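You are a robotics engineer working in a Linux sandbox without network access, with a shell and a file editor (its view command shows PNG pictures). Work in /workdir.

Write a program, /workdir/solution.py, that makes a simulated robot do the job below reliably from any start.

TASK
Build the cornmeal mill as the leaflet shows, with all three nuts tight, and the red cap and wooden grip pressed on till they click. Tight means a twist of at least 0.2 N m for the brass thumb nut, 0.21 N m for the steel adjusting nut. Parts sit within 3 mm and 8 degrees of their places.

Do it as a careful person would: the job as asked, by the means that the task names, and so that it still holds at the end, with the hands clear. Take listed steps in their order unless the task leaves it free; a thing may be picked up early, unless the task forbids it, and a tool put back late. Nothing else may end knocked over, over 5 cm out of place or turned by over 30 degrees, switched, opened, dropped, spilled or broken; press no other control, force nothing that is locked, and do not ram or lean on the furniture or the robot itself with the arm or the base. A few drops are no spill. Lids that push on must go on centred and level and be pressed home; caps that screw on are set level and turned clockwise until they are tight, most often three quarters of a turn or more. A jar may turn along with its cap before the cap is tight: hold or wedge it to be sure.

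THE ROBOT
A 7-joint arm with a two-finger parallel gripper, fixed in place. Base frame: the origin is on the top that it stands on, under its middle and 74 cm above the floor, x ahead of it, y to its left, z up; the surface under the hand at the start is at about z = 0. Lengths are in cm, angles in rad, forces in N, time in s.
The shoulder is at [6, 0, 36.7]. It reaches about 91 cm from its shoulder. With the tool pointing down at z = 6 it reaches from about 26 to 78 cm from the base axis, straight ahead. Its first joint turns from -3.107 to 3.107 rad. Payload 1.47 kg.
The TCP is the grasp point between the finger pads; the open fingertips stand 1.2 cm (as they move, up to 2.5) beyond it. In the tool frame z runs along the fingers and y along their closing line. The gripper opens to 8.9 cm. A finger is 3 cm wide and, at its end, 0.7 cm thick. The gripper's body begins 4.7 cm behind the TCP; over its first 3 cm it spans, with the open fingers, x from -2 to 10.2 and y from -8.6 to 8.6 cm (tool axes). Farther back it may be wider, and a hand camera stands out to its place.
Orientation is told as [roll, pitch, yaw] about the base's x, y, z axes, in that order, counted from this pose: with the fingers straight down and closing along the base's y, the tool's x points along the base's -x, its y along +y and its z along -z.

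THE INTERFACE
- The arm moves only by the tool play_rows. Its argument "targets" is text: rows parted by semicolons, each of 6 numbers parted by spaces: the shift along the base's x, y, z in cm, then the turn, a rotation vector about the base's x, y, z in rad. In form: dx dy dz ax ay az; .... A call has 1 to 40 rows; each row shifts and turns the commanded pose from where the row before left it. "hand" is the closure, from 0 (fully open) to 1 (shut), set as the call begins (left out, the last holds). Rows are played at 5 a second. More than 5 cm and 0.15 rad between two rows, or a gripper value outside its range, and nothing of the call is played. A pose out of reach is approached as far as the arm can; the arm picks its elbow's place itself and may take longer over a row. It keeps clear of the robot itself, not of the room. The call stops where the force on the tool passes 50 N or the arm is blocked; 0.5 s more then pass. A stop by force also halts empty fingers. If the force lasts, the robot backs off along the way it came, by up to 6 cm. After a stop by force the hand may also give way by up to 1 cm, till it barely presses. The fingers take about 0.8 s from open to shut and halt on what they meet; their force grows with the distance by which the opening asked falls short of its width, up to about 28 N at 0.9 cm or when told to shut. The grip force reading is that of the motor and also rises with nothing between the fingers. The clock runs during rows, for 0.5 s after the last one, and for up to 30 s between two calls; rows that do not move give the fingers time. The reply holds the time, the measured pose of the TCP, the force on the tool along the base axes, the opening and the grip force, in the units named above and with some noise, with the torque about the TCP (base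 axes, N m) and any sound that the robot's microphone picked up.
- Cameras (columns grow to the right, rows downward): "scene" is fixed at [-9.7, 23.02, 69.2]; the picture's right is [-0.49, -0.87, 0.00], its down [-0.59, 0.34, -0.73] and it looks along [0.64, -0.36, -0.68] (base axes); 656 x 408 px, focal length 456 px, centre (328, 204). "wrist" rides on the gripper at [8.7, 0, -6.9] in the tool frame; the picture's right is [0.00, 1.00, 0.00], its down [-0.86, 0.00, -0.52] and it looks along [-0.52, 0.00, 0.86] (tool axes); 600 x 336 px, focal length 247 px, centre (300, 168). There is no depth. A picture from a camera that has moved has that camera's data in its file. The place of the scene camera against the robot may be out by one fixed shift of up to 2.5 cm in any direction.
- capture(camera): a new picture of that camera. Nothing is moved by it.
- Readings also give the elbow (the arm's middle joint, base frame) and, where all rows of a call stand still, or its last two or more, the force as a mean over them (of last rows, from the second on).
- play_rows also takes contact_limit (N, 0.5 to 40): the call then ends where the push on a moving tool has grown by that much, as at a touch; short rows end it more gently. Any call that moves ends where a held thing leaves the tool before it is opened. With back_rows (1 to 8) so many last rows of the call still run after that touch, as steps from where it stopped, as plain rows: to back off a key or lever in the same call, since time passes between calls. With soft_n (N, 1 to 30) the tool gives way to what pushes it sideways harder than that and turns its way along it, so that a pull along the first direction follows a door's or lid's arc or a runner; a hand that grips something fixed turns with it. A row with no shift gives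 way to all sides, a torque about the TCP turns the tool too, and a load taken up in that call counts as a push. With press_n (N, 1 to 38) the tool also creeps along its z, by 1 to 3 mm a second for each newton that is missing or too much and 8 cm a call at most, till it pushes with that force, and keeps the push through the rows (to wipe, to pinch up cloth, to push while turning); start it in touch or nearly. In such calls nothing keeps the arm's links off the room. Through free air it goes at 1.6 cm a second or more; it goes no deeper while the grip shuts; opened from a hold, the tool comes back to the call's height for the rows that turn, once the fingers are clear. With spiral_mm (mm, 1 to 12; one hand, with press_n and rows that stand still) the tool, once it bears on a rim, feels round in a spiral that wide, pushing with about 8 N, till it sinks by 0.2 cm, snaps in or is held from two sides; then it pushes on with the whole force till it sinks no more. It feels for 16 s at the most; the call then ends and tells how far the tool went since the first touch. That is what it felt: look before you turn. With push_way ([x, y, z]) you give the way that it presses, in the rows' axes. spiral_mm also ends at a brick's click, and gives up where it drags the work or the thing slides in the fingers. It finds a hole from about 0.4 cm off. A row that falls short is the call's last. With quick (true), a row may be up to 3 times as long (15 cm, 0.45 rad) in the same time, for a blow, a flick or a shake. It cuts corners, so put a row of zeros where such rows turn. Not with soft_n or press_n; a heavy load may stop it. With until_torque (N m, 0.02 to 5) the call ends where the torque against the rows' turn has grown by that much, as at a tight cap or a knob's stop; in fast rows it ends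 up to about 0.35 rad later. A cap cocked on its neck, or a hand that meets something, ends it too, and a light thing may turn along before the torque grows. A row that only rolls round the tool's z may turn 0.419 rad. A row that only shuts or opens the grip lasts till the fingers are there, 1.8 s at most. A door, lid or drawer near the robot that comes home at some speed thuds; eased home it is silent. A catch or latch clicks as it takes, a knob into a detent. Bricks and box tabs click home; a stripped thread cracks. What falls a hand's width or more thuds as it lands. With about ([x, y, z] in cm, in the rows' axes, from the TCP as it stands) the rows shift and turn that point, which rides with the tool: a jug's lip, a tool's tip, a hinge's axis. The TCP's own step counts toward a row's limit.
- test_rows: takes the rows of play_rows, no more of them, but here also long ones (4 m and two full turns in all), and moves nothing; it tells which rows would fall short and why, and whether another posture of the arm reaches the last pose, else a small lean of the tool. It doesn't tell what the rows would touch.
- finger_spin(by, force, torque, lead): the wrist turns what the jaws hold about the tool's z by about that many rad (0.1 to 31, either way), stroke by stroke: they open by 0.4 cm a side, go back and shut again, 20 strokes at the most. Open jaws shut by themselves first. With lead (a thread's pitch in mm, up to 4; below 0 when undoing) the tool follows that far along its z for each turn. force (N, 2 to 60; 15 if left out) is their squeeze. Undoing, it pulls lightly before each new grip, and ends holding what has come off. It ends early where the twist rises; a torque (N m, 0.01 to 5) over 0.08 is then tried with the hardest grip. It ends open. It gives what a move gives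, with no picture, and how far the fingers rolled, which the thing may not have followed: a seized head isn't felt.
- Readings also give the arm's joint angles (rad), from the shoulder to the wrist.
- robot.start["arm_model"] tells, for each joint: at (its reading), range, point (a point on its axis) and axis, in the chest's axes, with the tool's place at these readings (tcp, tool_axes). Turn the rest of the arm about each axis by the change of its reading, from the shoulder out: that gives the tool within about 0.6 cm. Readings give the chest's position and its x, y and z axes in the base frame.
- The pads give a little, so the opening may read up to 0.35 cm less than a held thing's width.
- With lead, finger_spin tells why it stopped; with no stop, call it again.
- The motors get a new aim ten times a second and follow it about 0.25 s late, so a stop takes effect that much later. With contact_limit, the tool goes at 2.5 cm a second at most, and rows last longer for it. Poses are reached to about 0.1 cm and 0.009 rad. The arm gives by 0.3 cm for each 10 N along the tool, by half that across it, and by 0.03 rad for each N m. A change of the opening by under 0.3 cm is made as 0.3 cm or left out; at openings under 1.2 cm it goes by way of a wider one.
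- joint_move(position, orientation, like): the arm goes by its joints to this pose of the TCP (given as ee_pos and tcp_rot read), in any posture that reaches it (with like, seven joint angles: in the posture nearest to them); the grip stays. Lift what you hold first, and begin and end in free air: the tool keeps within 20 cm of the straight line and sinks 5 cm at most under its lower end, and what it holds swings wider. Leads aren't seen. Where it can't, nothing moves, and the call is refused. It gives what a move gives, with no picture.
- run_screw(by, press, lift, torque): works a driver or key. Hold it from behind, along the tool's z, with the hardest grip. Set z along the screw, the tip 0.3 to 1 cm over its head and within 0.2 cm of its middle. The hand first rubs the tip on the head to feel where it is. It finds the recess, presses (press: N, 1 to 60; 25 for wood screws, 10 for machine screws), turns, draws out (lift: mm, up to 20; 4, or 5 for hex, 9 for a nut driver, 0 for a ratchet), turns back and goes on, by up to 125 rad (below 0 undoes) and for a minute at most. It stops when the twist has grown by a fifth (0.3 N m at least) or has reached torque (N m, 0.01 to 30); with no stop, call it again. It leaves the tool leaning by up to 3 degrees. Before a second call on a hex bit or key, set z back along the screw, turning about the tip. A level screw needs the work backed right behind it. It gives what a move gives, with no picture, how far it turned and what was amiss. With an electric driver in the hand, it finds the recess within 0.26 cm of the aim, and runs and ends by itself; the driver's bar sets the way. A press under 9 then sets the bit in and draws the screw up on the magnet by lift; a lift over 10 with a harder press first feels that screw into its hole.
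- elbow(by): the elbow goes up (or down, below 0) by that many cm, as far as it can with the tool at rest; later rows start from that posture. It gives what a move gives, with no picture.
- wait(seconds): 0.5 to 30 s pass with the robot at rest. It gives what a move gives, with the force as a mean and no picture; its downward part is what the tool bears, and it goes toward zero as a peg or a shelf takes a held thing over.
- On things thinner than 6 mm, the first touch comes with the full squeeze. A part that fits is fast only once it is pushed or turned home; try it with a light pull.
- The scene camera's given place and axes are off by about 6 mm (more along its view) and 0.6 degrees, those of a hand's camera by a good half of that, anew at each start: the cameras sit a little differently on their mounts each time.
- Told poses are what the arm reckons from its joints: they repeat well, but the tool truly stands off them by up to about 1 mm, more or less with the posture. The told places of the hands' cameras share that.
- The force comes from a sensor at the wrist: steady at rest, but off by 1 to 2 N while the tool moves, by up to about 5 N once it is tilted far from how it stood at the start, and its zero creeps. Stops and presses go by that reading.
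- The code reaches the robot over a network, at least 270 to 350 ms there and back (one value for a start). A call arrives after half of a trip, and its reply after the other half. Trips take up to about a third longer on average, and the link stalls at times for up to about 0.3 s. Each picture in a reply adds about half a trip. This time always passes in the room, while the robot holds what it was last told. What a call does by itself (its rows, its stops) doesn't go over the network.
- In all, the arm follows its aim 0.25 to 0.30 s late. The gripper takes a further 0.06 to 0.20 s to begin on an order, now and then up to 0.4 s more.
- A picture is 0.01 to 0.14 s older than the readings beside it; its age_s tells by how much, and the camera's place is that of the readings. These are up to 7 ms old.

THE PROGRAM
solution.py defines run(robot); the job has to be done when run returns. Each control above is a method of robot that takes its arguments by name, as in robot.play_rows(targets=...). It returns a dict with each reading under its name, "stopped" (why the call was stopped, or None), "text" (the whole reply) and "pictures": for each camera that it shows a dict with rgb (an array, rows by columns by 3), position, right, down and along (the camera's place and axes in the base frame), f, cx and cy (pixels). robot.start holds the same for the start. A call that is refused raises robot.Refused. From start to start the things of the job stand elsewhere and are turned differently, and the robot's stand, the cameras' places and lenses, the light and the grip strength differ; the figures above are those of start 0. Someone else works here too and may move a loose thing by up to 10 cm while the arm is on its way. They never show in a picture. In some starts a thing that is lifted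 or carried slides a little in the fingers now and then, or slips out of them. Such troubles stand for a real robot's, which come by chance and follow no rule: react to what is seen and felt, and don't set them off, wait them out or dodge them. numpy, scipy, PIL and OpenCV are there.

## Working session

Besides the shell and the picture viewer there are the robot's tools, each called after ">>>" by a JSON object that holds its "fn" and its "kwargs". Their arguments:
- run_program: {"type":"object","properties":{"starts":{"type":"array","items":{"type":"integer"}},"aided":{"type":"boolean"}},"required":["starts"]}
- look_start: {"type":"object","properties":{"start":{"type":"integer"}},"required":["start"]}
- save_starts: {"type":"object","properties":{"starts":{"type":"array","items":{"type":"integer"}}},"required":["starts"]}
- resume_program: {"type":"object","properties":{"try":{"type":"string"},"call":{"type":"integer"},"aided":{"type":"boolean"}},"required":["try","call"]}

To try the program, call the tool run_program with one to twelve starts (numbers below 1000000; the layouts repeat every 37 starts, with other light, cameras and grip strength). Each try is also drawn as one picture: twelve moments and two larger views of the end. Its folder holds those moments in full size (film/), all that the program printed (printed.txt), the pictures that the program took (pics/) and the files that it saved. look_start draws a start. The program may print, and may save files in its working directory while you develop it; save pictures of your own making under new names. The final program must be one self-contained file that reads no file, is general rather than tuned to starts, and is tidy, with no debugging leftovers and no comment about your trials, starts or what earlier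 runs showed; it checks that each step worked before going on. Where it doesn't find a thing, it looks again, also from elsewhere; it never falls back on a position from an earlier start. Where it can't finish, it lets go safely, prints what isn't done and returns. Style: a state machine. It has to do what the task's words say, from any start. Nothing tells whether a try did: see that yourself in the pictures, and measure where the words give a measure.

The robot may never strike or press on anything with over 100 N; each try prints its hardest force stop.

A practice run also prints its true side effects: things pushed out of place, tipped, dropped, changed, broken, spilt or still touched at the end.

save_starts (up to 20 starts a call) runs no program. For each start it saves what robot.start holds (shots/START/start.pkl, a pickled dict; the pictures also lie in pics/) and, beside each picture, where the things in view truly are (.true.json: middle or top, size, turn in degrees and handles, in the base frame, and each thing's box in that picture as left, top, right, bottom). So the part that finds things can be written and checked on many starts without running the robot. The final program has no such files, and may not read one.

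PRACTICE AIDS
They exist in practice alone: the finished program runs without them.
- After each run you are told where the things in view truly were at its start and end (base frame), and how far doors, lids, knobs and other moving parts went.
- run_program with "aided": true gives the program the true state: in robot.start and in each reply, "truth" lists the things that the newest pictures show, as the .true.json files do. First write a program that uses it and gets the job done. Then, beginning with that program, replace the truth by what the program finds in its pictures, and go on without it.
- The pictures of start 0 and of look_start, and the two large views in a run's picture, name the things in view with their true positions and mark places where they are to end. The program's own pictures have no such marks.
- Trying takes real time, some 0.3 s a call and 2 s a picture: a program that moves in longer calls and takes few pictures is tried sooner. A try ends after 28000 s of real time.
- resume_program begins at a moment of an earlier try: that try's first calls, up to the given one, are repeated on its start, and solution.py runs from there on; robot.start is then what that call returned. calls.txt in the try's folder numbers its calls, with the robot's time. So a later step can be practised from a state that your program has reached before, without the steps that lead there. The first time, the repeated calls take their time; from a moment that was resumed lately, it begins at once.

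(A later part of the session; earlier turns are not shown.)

View /workdir/runs/053_start20/film.png

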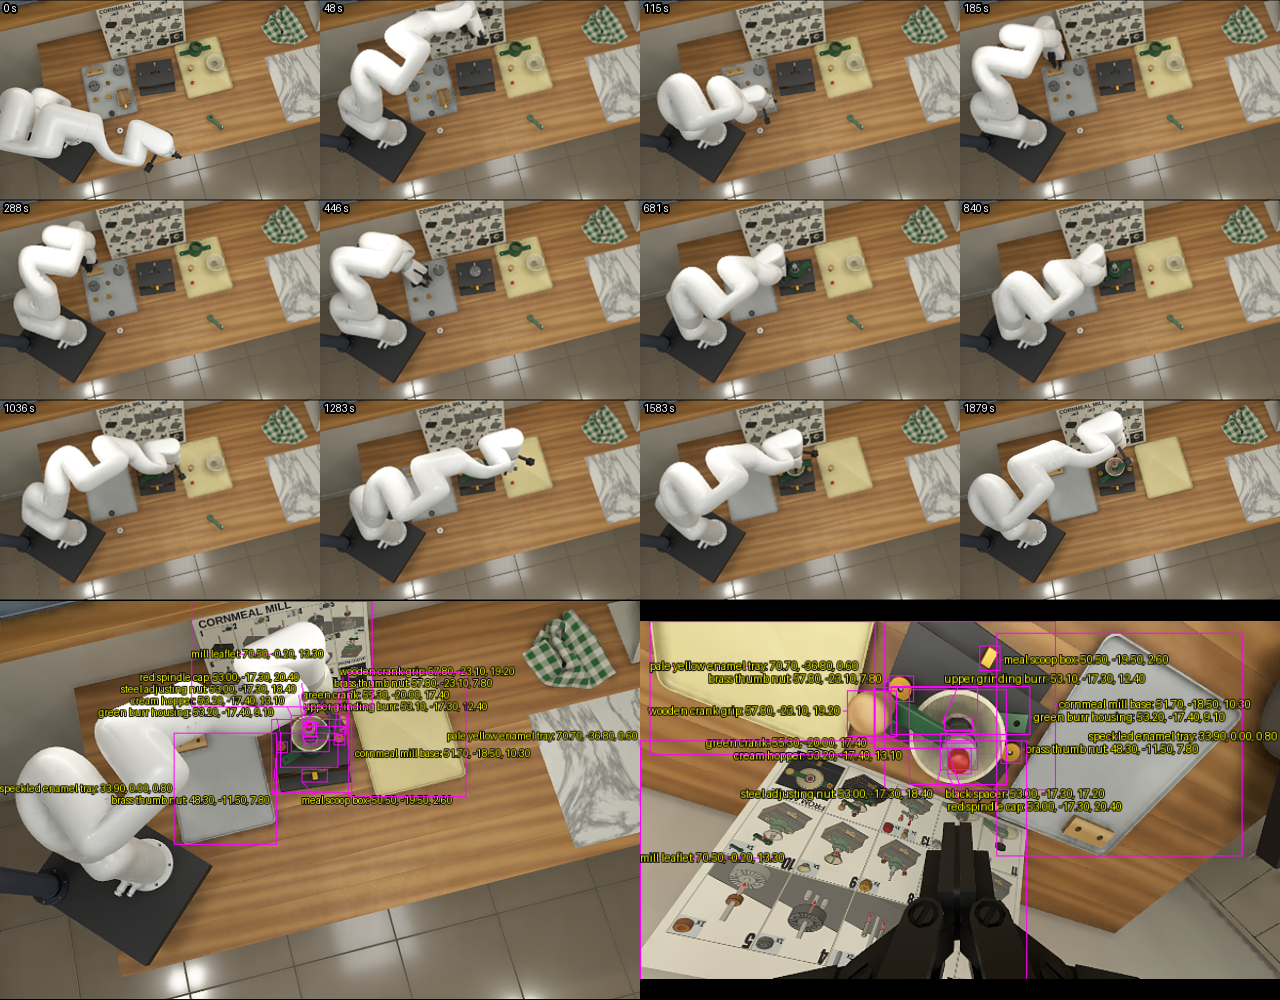

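```bash
cd /workdir && ls && wc -l src/*.py && cat src/i_job.py
```

```text
__pycache__
build.sh
d1.py
d2.py
d3.py
d4.py
d5.py
dev_spy.py
dev_tail.py
dims.py
e1.py
e2.py
ed.py
ev.py
final_049.py
final_053.py
geo.py
hand.py
he.pkl
holds.pkl
kin.py
lg.sh
lu.py
ly.sh
mont.py
o1.txt
o2.txt
ov.py
pf.py
pics
runs
sb.sh
sec.sh
shots
solution.py
src
src_046
src_052
src_v1
start0
t1.py
t2.py
t3.py
t4.py
t5.py
t6.py
t7.py
t8.py
t9.py
tw.sh
u1.py
u2.py
u3.py
u4.py
u5.py
u6.py
v
v.png
vt.py
w1.py
x1.py
x2.py
xlib.py
y1.py
y2.py
y3.py
y4.py
y5.py
y6.out
y6.py
z.png
z1.py
z2.py
z3.py
z4.py
z5.py
z6.py
    78 src/a_head.py
   153 src/b_solids.py
   191 src/c_models.py
   347 src/d_vision.py
    92 src/e_world.py
   305 src/f_arm.py
   328 src/g_plan.py
   158 src/h_scout.py
   562 src/i_job.py
  2214 total
# ---------------------------------------------------------------- the job

PATIENCE, MOST_STATES = 8, 100
TIGHT, STILL_TIGHT, WELL_TIGHT = 0.23, 0.25, 0.29


class Job:
    """A state machine: each state is a method that does its part and names the next state."""

    def __init__(self, robot):
        self.arm, self.world = Arm(robot), World()
        self.pilot = Pilot(self.arm, self.arm.kinematics, self.world)
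        self.planner, self.scout = Planner(self.pilot), Scout(self.pilot)
        self.done, self.states, self.setbacks, self.tries, self.clicks, self.misses = 0, 0, 0, 0, 0, []
        self.thing = self.plan = self.views = self.origin = self.held = self.seat = self.proud = None

    def run(self, state="survey"):
        while state != "stop":
            try:
                print('==', state, self.step.kind.name if self.done < len(STEPS) else '')  #D
                hook(self, state)  #D
                state = getattr(self, state)()
            except Setback as setback:
                print(f"{state}: {setback}")
                self.setbacks += 1
                state = setback.retry if self.base else "survey"
            self.states += 1
            if state != "stop" and (self.setbacks > PATIENCE or self.states > MOST_STATES):
                state = "finish"

    # what the states share

    @property
    def step(self):
        return STEPS[self.done]

    @property
    def name(self):
        return self.step.kind.name

    @property
    def base(self):
        return self.world.first(BASE)

    @property
    def load(self):
        return self.thing.kind.shape, self.held

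    def carried(self):
        """The held thing's pose."""
        return self.arm.tool @ self.held

    def holding(self):
        width = self.plan.grasp.width
        return abs(self.arm.opening - width + 0.1) < min(0.45, 0.3 + width / 10)

    def expect_held(self):
        if not self.holding():
            raise Setback(f"the {self.name} has left the fingers")

    def carry(self, frame):
        """Carries the held part to a pose, and sees there how it sits in the fingers."""
        self.pilot.travel(frame @ inv(self.held), self.load, (self.thing,))
        self.expect_held()
        return self.watch()

    def watch(self):
        view = self.arm.look()
        self.held, agreed = track_hold(self.thing.kind, self.plan.grasp, self.held, view)
        self.thing.frame = view.tool @ self.held
        if agreed < 0.25 and self.thing.kind is not DOWEL and not self.plan.then and self.setbacks < 4:
            raise Setback(f"the {self.name} sits askew in the fingers")
        return view

    def lower(self, seat, bottom, gates):
        """Lowers the held part along the upright line through `seat`, to the height `bottom` or to a stop. It goes
        slowly through each gate. Tells whether it met a stop."""
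        for gate in [gate for gate in gates if bottom < gate < self.carried()[2, 3] + 0.05] + [bottom + 0.3]:
            if self.carried()[2, 3] > gate + 0.45 and self.guide(seat, gate + 0.3, 0.45, 5):
                return True
            if self.guide(seat, max(bottom, gate - 0.5), 0.08, 3.5):
                return True
        return False

    def guide(self, seat, height, step, limit):
        """Takes the held part to a height on the upright line through `seat`. Where it binds on the spindle, it is
        twisted to and fro as it goes on. Tells whether it met a stop."""
        arm = self.arm

        def tool_at(level, turn=0.0):
            return nudged(seat, (0, 0, level - seat[2, 3], 0, 0, turn)) @ inv(self.held)

        while arm.line(tool_at(height), step, contact_limit=limit):
            level = self.carried()[2, 3]
            if self.seat is None or not self.holding() or not self.step.may_bind(level):
                return True
            way = np.clip(height - level, -0.5, 0.5)
            twists = (0.25, 0.25), (0.75, -0.25), (1.0, 0.0)
            if any(arm.line(tool_at(level + share * way, turn), contact_limit=8) for share, turn in twists):
                arm.line(tool_at(self.carried()[2, 3]))
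            print('wriggled', level, self.carried()[2, 3])  #D
            if (self.carried()[2, 3] - level) * np.sign(way) < 0.15:
                return True
        return False

    def let_go(self):
        """Opens the fingers without first easing the push, and draws them off the part."""
        arm, thing, grasp = self.arm, self.thing, self.plan.grasp
        frame, tool = self.carried(), arm.tool
        thing.frame = upright(*frame[:3, 3], yaw_of(frame))
        arm.grip(grasp.loose)
        self.held = None
        arm.line(shifted(tool, frame[:3, :3] @ grasp.way * 2.5), 0.7)

    def sight(self, frame, aside):
        """Carries the part to over `frame`, or up to `aside` beside it so as to leave the seat in view. Returns the
        view from there and the base's pose as it appears in it."""
        tool = frame @ inv(self.held)
        back = np.cross(tool[:3, 1], UP)
        back *= np.sign(back @ (tool[:3, 3] - apply(tool, CAMERA_MOUNT[:3, 3]))) / norm(back)
        obstacles, spot = self.pilot.obstacles((self.thing,)), frame
        for distance in np.arange(aside, 0, -1.0)[::-1]:
            joints = self.pilot.kinematics.solve(shifted(tool, distance * back))
            if joints is None or self.pilot.room_at(joints, round(self.arm.opening, 1), self.load, obstacles) < 0.8:
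                break
            spot = shifted(frame, distance * back)
        view = self.carry(spot)
        seen, agreed, _ = locate(BASE, self.base.frame, [view], self.world.screens(self.base), 0.1, 0.005, 0.05, 0.002)
        print('base', round(agreed, 2), seen[:3, 3] - self.base.position, rotvec(seen[:3, :3] @ self.base.frame[:3, :3].T))  #D
        if agreed < 0.35:
            raise Setback("the mill base is not where it was")
        return view, seen

    # finding and taking a part

    def survey(self):
        self.scout.survey()
        self.setbacks = 0
        return "choose"

    def choose(self):
        """Plans how to take the next part to its seat, or else to a handier place. Of two like parts, one that has
        been lost is found first, and one that has fallen on the base is taken first."""
        kind, planner = self.step.kind, self.planner
        loose = self.world.loose(kind)
        lost = len(loose) < sum(step.kind is kind for step in STEPS[self.done:])
        if not loose or lost and self.origin is not None and self.setbacks < 3:
            return "seek"
        loose = [thing for thing in loose if thing.position[2] > SLOT_TOP] or loose
        plannings = (lambda thing: planner.to_seat(thing, thing.frame, self.step),
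                     lambda thing: planner.parking(thing, self.step), planner.relaying)
        for planning, thing in itertools.product(plannings, loose):
            for frame in thing.alike():
                thing.frame = frame
                plan = planning(thing)
                if plan:
                    self.thing, self.plan, self.origin = thing, plan, frame
                    return "approach"
        self.thing, self.origin = loose[0], loose[0].frame
        return "drag"

    def drag(self):
        """Drags a part that can't be taken into the open, with the shut fingers on its top."""
        arm, thing = self.arm, self.thing
        tool, way = self.planner.dragging(thing) or (None, None)
        if tool is None:
            self.give_up_part(thing.frame)
            raise Setback(f"the {self.name} can't be reached", "seek")
        arm.grip(0)
        self.pilot.travel(shifted(tool, -7 * tool[:3, 2]))
        if self.scout.confirm(thing, [arm.look()]):
            arm.line(shifted(tool, -0.6 * tool[:3, 2]), 0.45, contact_limit=4)
            if arm.line(shifted(tool, -0.4 * UP), 0.08, contact_limit=3):
                arm.shift(way, 0.2, press_n=4, push_way=[0, 0, -1])
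                thing.frame = shifted(thing.frame, way)
            arm.shift(0.4 * UP)
            arm.shift(-7 * tool[:3, 2])
            self.scout.confirm(thing, [arm.look()])
        raise Setback(f"the {self.name} was out of reach", "choose")

    def seek(self):
        if not self.scout.seek(self.step.kind, None if self.origin is None else self.origin[:3, 3]):
            self.setbacks += 2
            raise Setback(f"the {self.name} is not in sight", "choose")
        return "choose"

    def just_over(self):
        """The tool's pose on its way to the grasp at which the pads are just clear of the part."""
        thing, grasp = self.thing, self.plan.grasp
        overlap = thing.kind.height - apply(grasp.frame, pads(grasp.loose).skin)[:, 2].min()
        return thing.frame @ shifted(grasp.frame, np.clip(overlap + 0.5, 2, 4) * grasp.way)

    def approach(self):
        """Comes down over the part in two stages, and sees at each that it is still there."""
        arm, thing, grasp = self.arm, self.thing, self.plan.grasp
        arm.grip(grasp.loose)
        try:
            self.pilot.travel(thing.frame @ shifted(grasp.frame, 6 * grasp.way))
        except Setback:
            self.shun(thing.frame)
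            raise
        self.views = [arm.look()]
        if not self.scout.confirm(thing, self.views):
            raise Setback(f"the {self.name} is not where it was", "choose")
        self.scout.refresh(self.views[0], thing.position)
        if arm.line(self.just_over(), 1.0, contact_limit=5):
            self.shun(thing.frame)
            raise Setback(f"the fingers met something over the {self.name}")
        self.views.append(arm.look())
        if not self.scout.confirm(thing, self.views):
            arm.shift(5 * UP)
            raise Setback(f"the {self.name} is not where it was", "choose")
        return "grasp"

    def grasp(self):
        """Takes the part, sees how it sits in the fingers, and lifts it."""
        arm, thing, grasp = self.arm, self.thing, self.plan.grasp
        if arm.line(self.just_over()) or arm.line(thing.frame @ grasp.frame, 0.3, contact_limit=5):
            self.shun(thing.frame)
            raise Setback(f"the fingers met something on their way to the {self.name}")
        arm.grip(0)
        held, agreed = measure_hold(thing, grasp, self.views[-1], arm.look(), self.world.screens(thing))
        print('held', round(agreed, 2), (inv(grasp.frame) - held)[:3, 3], rotvec(held[:3, :3] @ grasp.frame[:3, :3]))  #D
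        if not self.holding() or agreed < (0.05 if thing.kind is DOWEL else 0.2) and len(self.misses) < 2:
            if arm.opening < 0.1 and any(norm(thing.position - place) < 0.5 for place in self.misses):
                self.world.mirages.append((thing.kind, thing.position))
                self.world.things.remove(thing)
            self.misses.append(thing.position)
            self.shun(thing.frame)
            arm.grip(grasp.loose)
            raise Setback(f"the fingers have missed the {self.name}")
        self.held, self.origin, self.seat, self.tries = held, arm.tool @ held, None, 0
        arm.shift(3 * UP, 0.5)
        self.expect_held()
        return "park" if self.plan.then else "slide" if thing.kind is BOX else "aim"

    def park(self):
        """Sets the part down at a handier place."""
        spot = self.plan.poses[-1]
        self.carry(shifted(spot, 3 * UP))
        self.lower(spot, spot[2, 3] - 0.3, ())
        self.expect_held()
        self.let_go()
        self.thing.frame = spot
        return self.plan.then

    def relocate(self):
        self.scout.relocate()
        return "choose"

    # putting it in its place

    def aim(self):
        """Finds the seat exactly, and brings the part over it."""
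        step, (over, last) = self.step, self.plan.poses
        view, seen = self.sight(shifted(over, UP), min(step.kind.shape.high[1], 3.5) + 1.5)
        gate = step.gates[0] if step.kind is LOWER else step.gates[-1]
        point, yaw = apply(seen, (*step.seat[:2, 3], gate)), yaw_of(last) + yaw_of(seen) - yaw_of(self.base.frame)
        if step.rider:
            rider = self.world.first(step.rider[0])
            guess = seen @ inv(self.base.frame) @ rider.frame
            frame, agreed, _ = locate(rider.kind, guess, [view], self.world.screens(rider), 0.1, 0.1)
            print('rider', round(agreed, 2), frame[:3, 3] - guess[:3, 3], round(wrap(yaw_of(frame) - yaw_of(guess)), 3))  #D
            frame = frame if agreed > 0.25 else guess
            point = apply(frame @ step.rider[1], (0, 0, gate - rider.position[2]))
            if step.kind is CRANK:
                yaw += wrap(yaw_of(frame) - yaw, UPPER.period)
        self.seat = upright(*point[:2], point[2] - gate + step.seat[2, 3], yaw)
        if self.arm.line(shifted(self.seat, (over[2, 3] - step.seat[2, 3] + 1.0) * UP) @ inv(self.held), 1.0):
            raise Setback(f"the {self.name} does not get over its seat")
        return "insert"

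    def is_on(self):
        """Whether the held part is through its last gate, and far enough down to be let go."""
        step = self.step
        depth = step.gates[-1] - step.seat[2, 3]
        allowed = depth - 0.25 if step.finish != "check" else step.short + np.clip(depth - step.short - 0.35, 0.3, 0.7)
        print('lowered', self.carried()[:3, 3] - self.seat[:3, 3], self.arm.force)  #D
        return self.carried()[2, 3] < self.seat[2, 3] + allowed

    def insert(self):
        """Lowers the part on to its seat. Where it lands on a rim, it feels round for the way in."""
        step, seat, arm = self.step, self.seat, self.arm
        gates = [gate + seat[2, 3] - step.seat[2, 3] for gate in step.gates]
        goal, idle, self.clicks = shifted(seat, step.short * UP), arm.force, arm.clicks
        turns = [turn / step.key for turn in (0.1, -0.2, 0.3, -0.4)] if step.key else []
        for attempt in range(7):
            touched = self.lower(seat, goal[2, 3] - (0.0 if step.short else 0.3), gates)
            self.expect_held()
            if touched and step.kind is DOWEL:
                arm.press(arm.aim, 14, (goal @ inv(self.held))[2, 3] + 0.2, idle)
            if not self.is_on():
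                self.watch()
            height = self.carried()[2, 3]
            if not self.is_on():
                arm.play([np.zeros(6)] * 2, press_n=6, spiral_mm=5 if attempt else 3, push_way=[0, 0, -1])
                self.expect_held()
            now = self.carried()
            if norm((now - self.seat)[:2, 3]) > 0.75:
                raise Setback(f"the {self.name} has slid off its seat")
            if self.is_on():
                self.proud = THREAD_RUN
                return {THUMB_NUT: "screw", STEEL_NUT: "screw", CRANK: "align", GRIP: "trim"}.get(step.kind, "release")
            arm.shift(0.5 * UP, 0.2)
            if now[2, 3] < height - 0.15:
                seat = upright(*now[:2, 3], seat[2, 3], yaw_of(now))
            elif turns and height < gates[-1] + 0.4:
                seat = seat @ upright(yaw=turns.pop(0))
            elif attempt:
                break
            arm.line(shifted(seat, (self.carried()[2, 3] - seat[2, 3]) * UP) @ inv(self.held), 0.3)
        raise Setback(f"the {self.name} does not go on")

    def align(self):
        """Turns the crank to its place clockwise. That takes up its play, in which the nut would drag it along."""
        arm, place = self.arm, self.carried()[:3, 3] + 0.05 * UP
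        for turn in (HEX_PLAY + 0.02, 0.012):
            arm.line(upright(*place, yaw_of(self.base.frame) + turn) @ inv(self.held), turn=0.02)
        return "release"

    def trim(self):
        """Brings the crank into line by the grip, which may have pushed it aside as it went on."""
        base = self.base.frame
        aside = (inv(base) @ self.carried())[1, 3]
        print('trim', round(aside, 2))  #D
        if abs(aside) > 0.08:
            self.arm.shift(-np.clip(1.2 * aside, -0.6, 0.6) * base[:3, 1], 0.06, contact_limit=10)
        self.seat = upright(*self.carried()[:2, 3], self.seat[2, 3], yaw_of(self.seat))
        return "release"

    def release(self):
        self.let_go()
        return self.step.finish

    def slide(self):
        """Puts the scoop box into the slot as far as the hand can take it."""
        arm = self.arm
        self.sight(shifted(self.plan.poses[0], 9.0 * UP), 0.0)
        first, *others = [frame @ inv(self.held) for frame in self.plan.poses]
        stopped = arm.line(shifted(first, 2 * UP), 1.0, contact_limit=5) or arm.line(first, 0.4, contact_limit=5)
        inside = not stopped
        for tool in others:
            stopped = stopped or arm.line(tool, 0.3, contact_limit=5)
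        self.expect_held()
        if stopped and norm(arm.tool[:3, 3] - others[-1][:3, 3]) > 0.5:
            if inside:
                arm.line(first, 0.5, contact_limit=10)
            raise Setback("the scoop box does not go into the slot")
        self.seat = self.base.frame @ self.step.seat
        return "release"

    def push(self):
        """Pushes the scoop box home with shut fingers."""
        arm, base = self.arm, self.base.frame
        start, end = (inv(base) @ self.thing.frame)[1, 3] - KNOB_END - 0.7, self.step.seat[1, 3] - KNOB_END
        others, options = self.pilot.obstacles((self.thing,)), []
        for turn in range(4):
            axes = hand_axes(turn * PI / 2)
            half, cost = (PAD_HALF, 0.0) if turn % 2 else (FINGER_BACK, 1.0)
            tools = [base @ pose((0, y - half, 2.0 + fingertip(0)), axes) for y in (start, end + 0.06)]
            options.append((cost + sum(self.planner.strain(tool, (0.0,), others, 3.0) for tool in tools), turn, tools))
        cost, _, (first, last) = min(options)
        if cost == math.inf:
            raise Setback("there is no room to push the scoop box", "finish")
        arm.grip(0)
        self.pilot.travel(shifted(first, 2.5 * UP))
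        stopped = arm.line(first, 0.5, contact_limit=5)
        way = base[:3, 1]
        if not stopped and not arm.line(shifted(last, -0.5 * way), 0.3, contact_limit=8 + 3 * self.setbacks):
            arm.line(last, 0.06, contact_limit=8 + 3 * self.setbacks)
        short = (last - arm.tool)[:3, 3] @ way
        print('pushed', short)  #D
        arm.shift(3 * UP if stopped else 0.3 * UP - 0.8 * way, 0.4)
        self.thing.frame = shifted(self.seat, -(short + 1.0 if stopped else short) * way)
        if (stopped or short > 0.25) and self.setbacks < 3:
            raise Setback("the scoop box is not home")
        return "check"

    # making it fast

    def regrip(self):
        """Takes the nut anew at the start of a stroke. Returns the twist that is read with open fingers."""
        arm, grasp = self.arm, self.plan.grasp
        start = upright(*self.seat[:3, 3] + self.proud * UP, yaw_of(self.plan.poses[-1])) @ grasp.frame
        arm.grip(grasp.loose)
        if self.held is None:
            self.pilot.travel(shifted(start, 2.5 * UP))
            arm.line(start, 0.3, contact_limit=5)
        arm.turn((yaw_of(start) - yaw_of(arm.aim) + 1.0) % (2 * PI) - 1.0)
        arm.line(start)
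        idle, self.held = arm.twist, inv(grasp.frame)
        arm.grip(0)
        if not self.holding():
            arm.grip(grasp.loose)
            self.give_up_part(self.seat)
            raise Setback(f"the {self.name} is not on its thread")
        return idle

    def screw(self):
        """Runs the nut down, stroke by stroke, till it turns stiffly."""
        stroke = self.plan.stroke
        while self.proud > -0.35:
            self.regrip()
            if self.arm.turn(-stroke, 0.4 if self.proud > 0.25 else 0.12, LEAD * stroke, until_torque=0.14):
                return "tighten"
            self.proud -= LEAD * stroke
        self.proud = THREAD_RUN
        raise Setback(f"the {self.name} does not take the thread")

    def tighten(self, enough=WELL_TIGHT):
        """Turns the nut in small steps till two readings of the twist are well over what counts as tight."""
        arm, twists = self.arm, [0.0]
        for _ in range(3):
            idle = self.regrip()
            for _ in range(int(min(1.3, self.plan.stroke) / 0.04)):
                arm.turn(-0.04)
                twists = sorted(twists + [arm.twist - idle])
                if twists[-2] > enough:
                    break
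            print('twists', np.round(twists[-5:], 2), self.proud)  #D
            if not 0.12 < twists[-2] <= enough:
                break
        if twists[-2] <= 0.12:
            self.proud -= LEAD
            return "screw"
        self.let_go()
        if twists[-2] < TIGHT:
            raise Setback(f"the {self.name} is not tight", "tighten")
        return "line_up" if self.step.kind is STEEL_NUT else "advance"

    def line_up(self):
        """Sees that the nut has left the crank in line with the base. If it has not, the crank is turned by its pin,
        and the nut is tried again."""
        arm, crank, heading = self.arm, self.world.first(CRANK), yaw_of(self.base.frame)
        error = wrap(heading - yaw_of(crank.frame)) if self.scout.find_turn(crank) else 0.0
        wanted = upright(*crank.position, heading + 0.02 + np.clip(0.3 * error * (1 + self.setbacks), -0.02, 0.08))
        plan = self.planner.best(CRANK, crank.frame, PIN_GRASPS, [wanted], CRANK.period, (crank,))[1]
        if abs(error) < 0.03 or plan is None or self.setbacks > 4:
            return "advance"
        arm.grip(plan.grasp.loose)
        self.pilot.travel(shifted(crank.frame @ plan.grasp.frame, 4 * UP))
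        if not arm.line(crank.frame @ plan.grasp.frame, 0.3, contact_limit=5):
            arm.grip(0)
            arm.line(wanted @ plan.grasp.frame, 0.15, contact_limit=15)
            arm.grip(plan.grasp.loose)
            crank.frame = wanted
        arm.shift(4 * UP)
        raise Setback("the crank was not in line", "try_nut")

    def try_nut(self):
        return self.tighten(STILL_TIGHT)

    def press(self):
        """Presses the part home with shut fingers: a dowel to the bottom of its hole, the others till they click."""
        arm, thing, kind = self.arm, self.thing, self.step.kind
        tool = self.planner.presser(thing, [self.seat[:3, 3] + kind.height * UP], PRESSING_LEANS)
        if tool is None:
            raise Setback(f"there is no room to press the {self.name}", "finish")
        proud = max(0.0, thing.position[2] - self.seat[2, 3])
        self.pilot.travel(shifted(tool, (proud + 2.0) * UP))
        arm.grip(0)
        idle = arm.force
        touched = (arm.line(shifted(tool, (proud + 0.4) * UP), 0.4, contact_limit=4)
                   or arm.line(shifted(tool, -0.5 * UP), 0.06, contact_limit=4))
        if touched and (kind is DOWEL or arm.clicks == self.clicks):
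            arm.press(tool, min(46, 42 + 2 * self.setbacks), tool[2, 3] - 0.5, idle)
        proud = arm.tool[2, 3] - tool[2, 3]
        print('pressed', arm.clicks - self.clicks, arm.tool[:3, 3] - tool[:3, 3], arm.force)  #D
        arm.line(shifted(tool, proud * UP), 0.3)
        arm.shift(2 * UP)
        if not touched:
            self.give_up_part(self.seat)
            raise Setback(f"the {self.name} is not on its seat")
        if proud > 0.3 or kind is not DOWEL and arm.clicks == self.clicks and self.setbacks < 3:
            raise Setback(f"the {self.name} is not home")
        return "advance"

    def check(self):
        """Sees that the part sits where it belongs; in doubt, from other sides too. Where the pictures show it neither
        there nor near by, what was felt as it went on stands."""
        thing, kind, place = self.thing, self.thing.kind, self.seat[:3, 3]
        self.arm.shift(np.clip(SPINDLE_TOP + 5.5 - self.arm.tool[2, 3], 0, 6) * UP)
        views, twists, guess = [self.arm.look()], [0.0, 1.3, -1.3], upright(*place, yaw_of(thing.frame))
        while True:
            frame, agreed, _ = locate(kind, guess, views, self.world.screens(thing), 0.3, 0.1, 0.2, 0.05)
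            off, inward = frame[:3, 3] - place, self.base.frame[:3, 1]
            if kind is BOX:
                off = min(0.0, off @ inward) * inward
            print('check', round(agreed, 2), off, round(wrap(yaw_of(frame) - yaw_of(guess)), 3), round(lean_of(frame), 3))  #D
            if agreed > 0.3 and norm(off[:2]) < 0.27 and abs(off[2]) < 0.5:
                thing.frame = upright(*place, yaw_of(frame))
                return "advance"
            if not twists:
                break
            views += self.scout.view_of(place + kind.height / 2 * UP, 22, twists.pop(0), (0.0, 0.3, 0.6))
        if kind is BOX and agreed > 0.3:
            thing.frame = shifted(self.seat, off)
            raise Setback("the scoop box is not home")
        if self.world.search([kind], views, place, 25, fallen=True):
            self.give_up_part(self.seat)
            raise Setback(f"the {self.name} is not on its seat")
        return "advance"

    def advance(self):
        thing = self.thing
        thing.frame, thing.fitted = upright(*self.seat[:3, 3], yaw_of(thing.frame)), True
        self.done, self.states, self.setbacks, self.misses, self.planner.shunned = self.done + 1, 0, 0, [], []
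        self.origin = self.seat = None
        return "choose" if self.done < len(STEPS) else "finish"

    # when something has gone wrong

    def shun(self, *frames):
        """Has the planner keep from the present grasp on the part in these poses."""
        self.planner.shunned += [frame @ self.plan.grasp.frame for frame in frames]

    def give_up_part(self, frame):
        """Forgets the part at hand, so that it will be looked for round about a pose."""
        self.world.things.remove(self.thing)
        self.origin, self.held, self.seat = upright(*frame[:2, 3]), None, None

    def recover(self):
        """Gets the hand clear. A part that is still in the fingers is tried again and then put back; one that has
        fallen is looked for; one that is on its guide is made fast."""
        arm, step = self.arm, self.step
        if self.held is not None:
            frame = self.carried()
            guided = (self.seat is not None and norm((frame - self.seat)[:2, 3]) < 0.6
                      and frame[2, 3] < (step.gates + (0,))[0] - 0.2)
            top = step.gates[0] + 1.5 if guided else frame[2, 3] + 2.0
            if self.holding() and not (self.guide(frame, top, 0.45, 8) and guided) and self.holding():
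                self.seat, self.tries = None, self.tries + 1
                if self.tries % 2:
                    return "park" if self.plan.then else "slide" if step.kind is BOX else "aim"
                self.shun(self.origin, self.plan.poses[-1])
                self.plan = Plan(self.plan.grasp, [self.origin], "relocate")
                return "park"
            if guided:
                self.let_go()
                self.thing.frame, self.proud = shifted(self.seat, step.short * UP), THREAD_RUN
            else:
                self.give_up_part(frame)
        arm.shift(np.clip(14 - arm.tool[2, 3], 3, 8) * UP, 1.0, contact_limit=8)
        return "choose" if self.seat is None else step.finish

    def finish(self):
        """Sets down what is held, takes the hand clear, and tells what is not done."""
        arm = self.arm
        if self.held is not None and self.holding():
            if self.seat is None:
                with contextlib.suppress(Setback):
                    self.carry(shifted(self.origin, 3 * UP))
                arm.shift(-self.carried()[2, 3] * UP, 0.5, contact_limit=4)
            self.let_go()
        arm.shift(max(0.0, 33 - arm.tool[2, 3]) * UP, 1.0, contact_limit=8)
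        missing = ", ".join(step.kind.name for step in STEPS[self.done:])
        print(f"Not done: {missing}." if missing else "The mill is built.")
        return "stop"


def run(robot):
    Job(robot).run()
```

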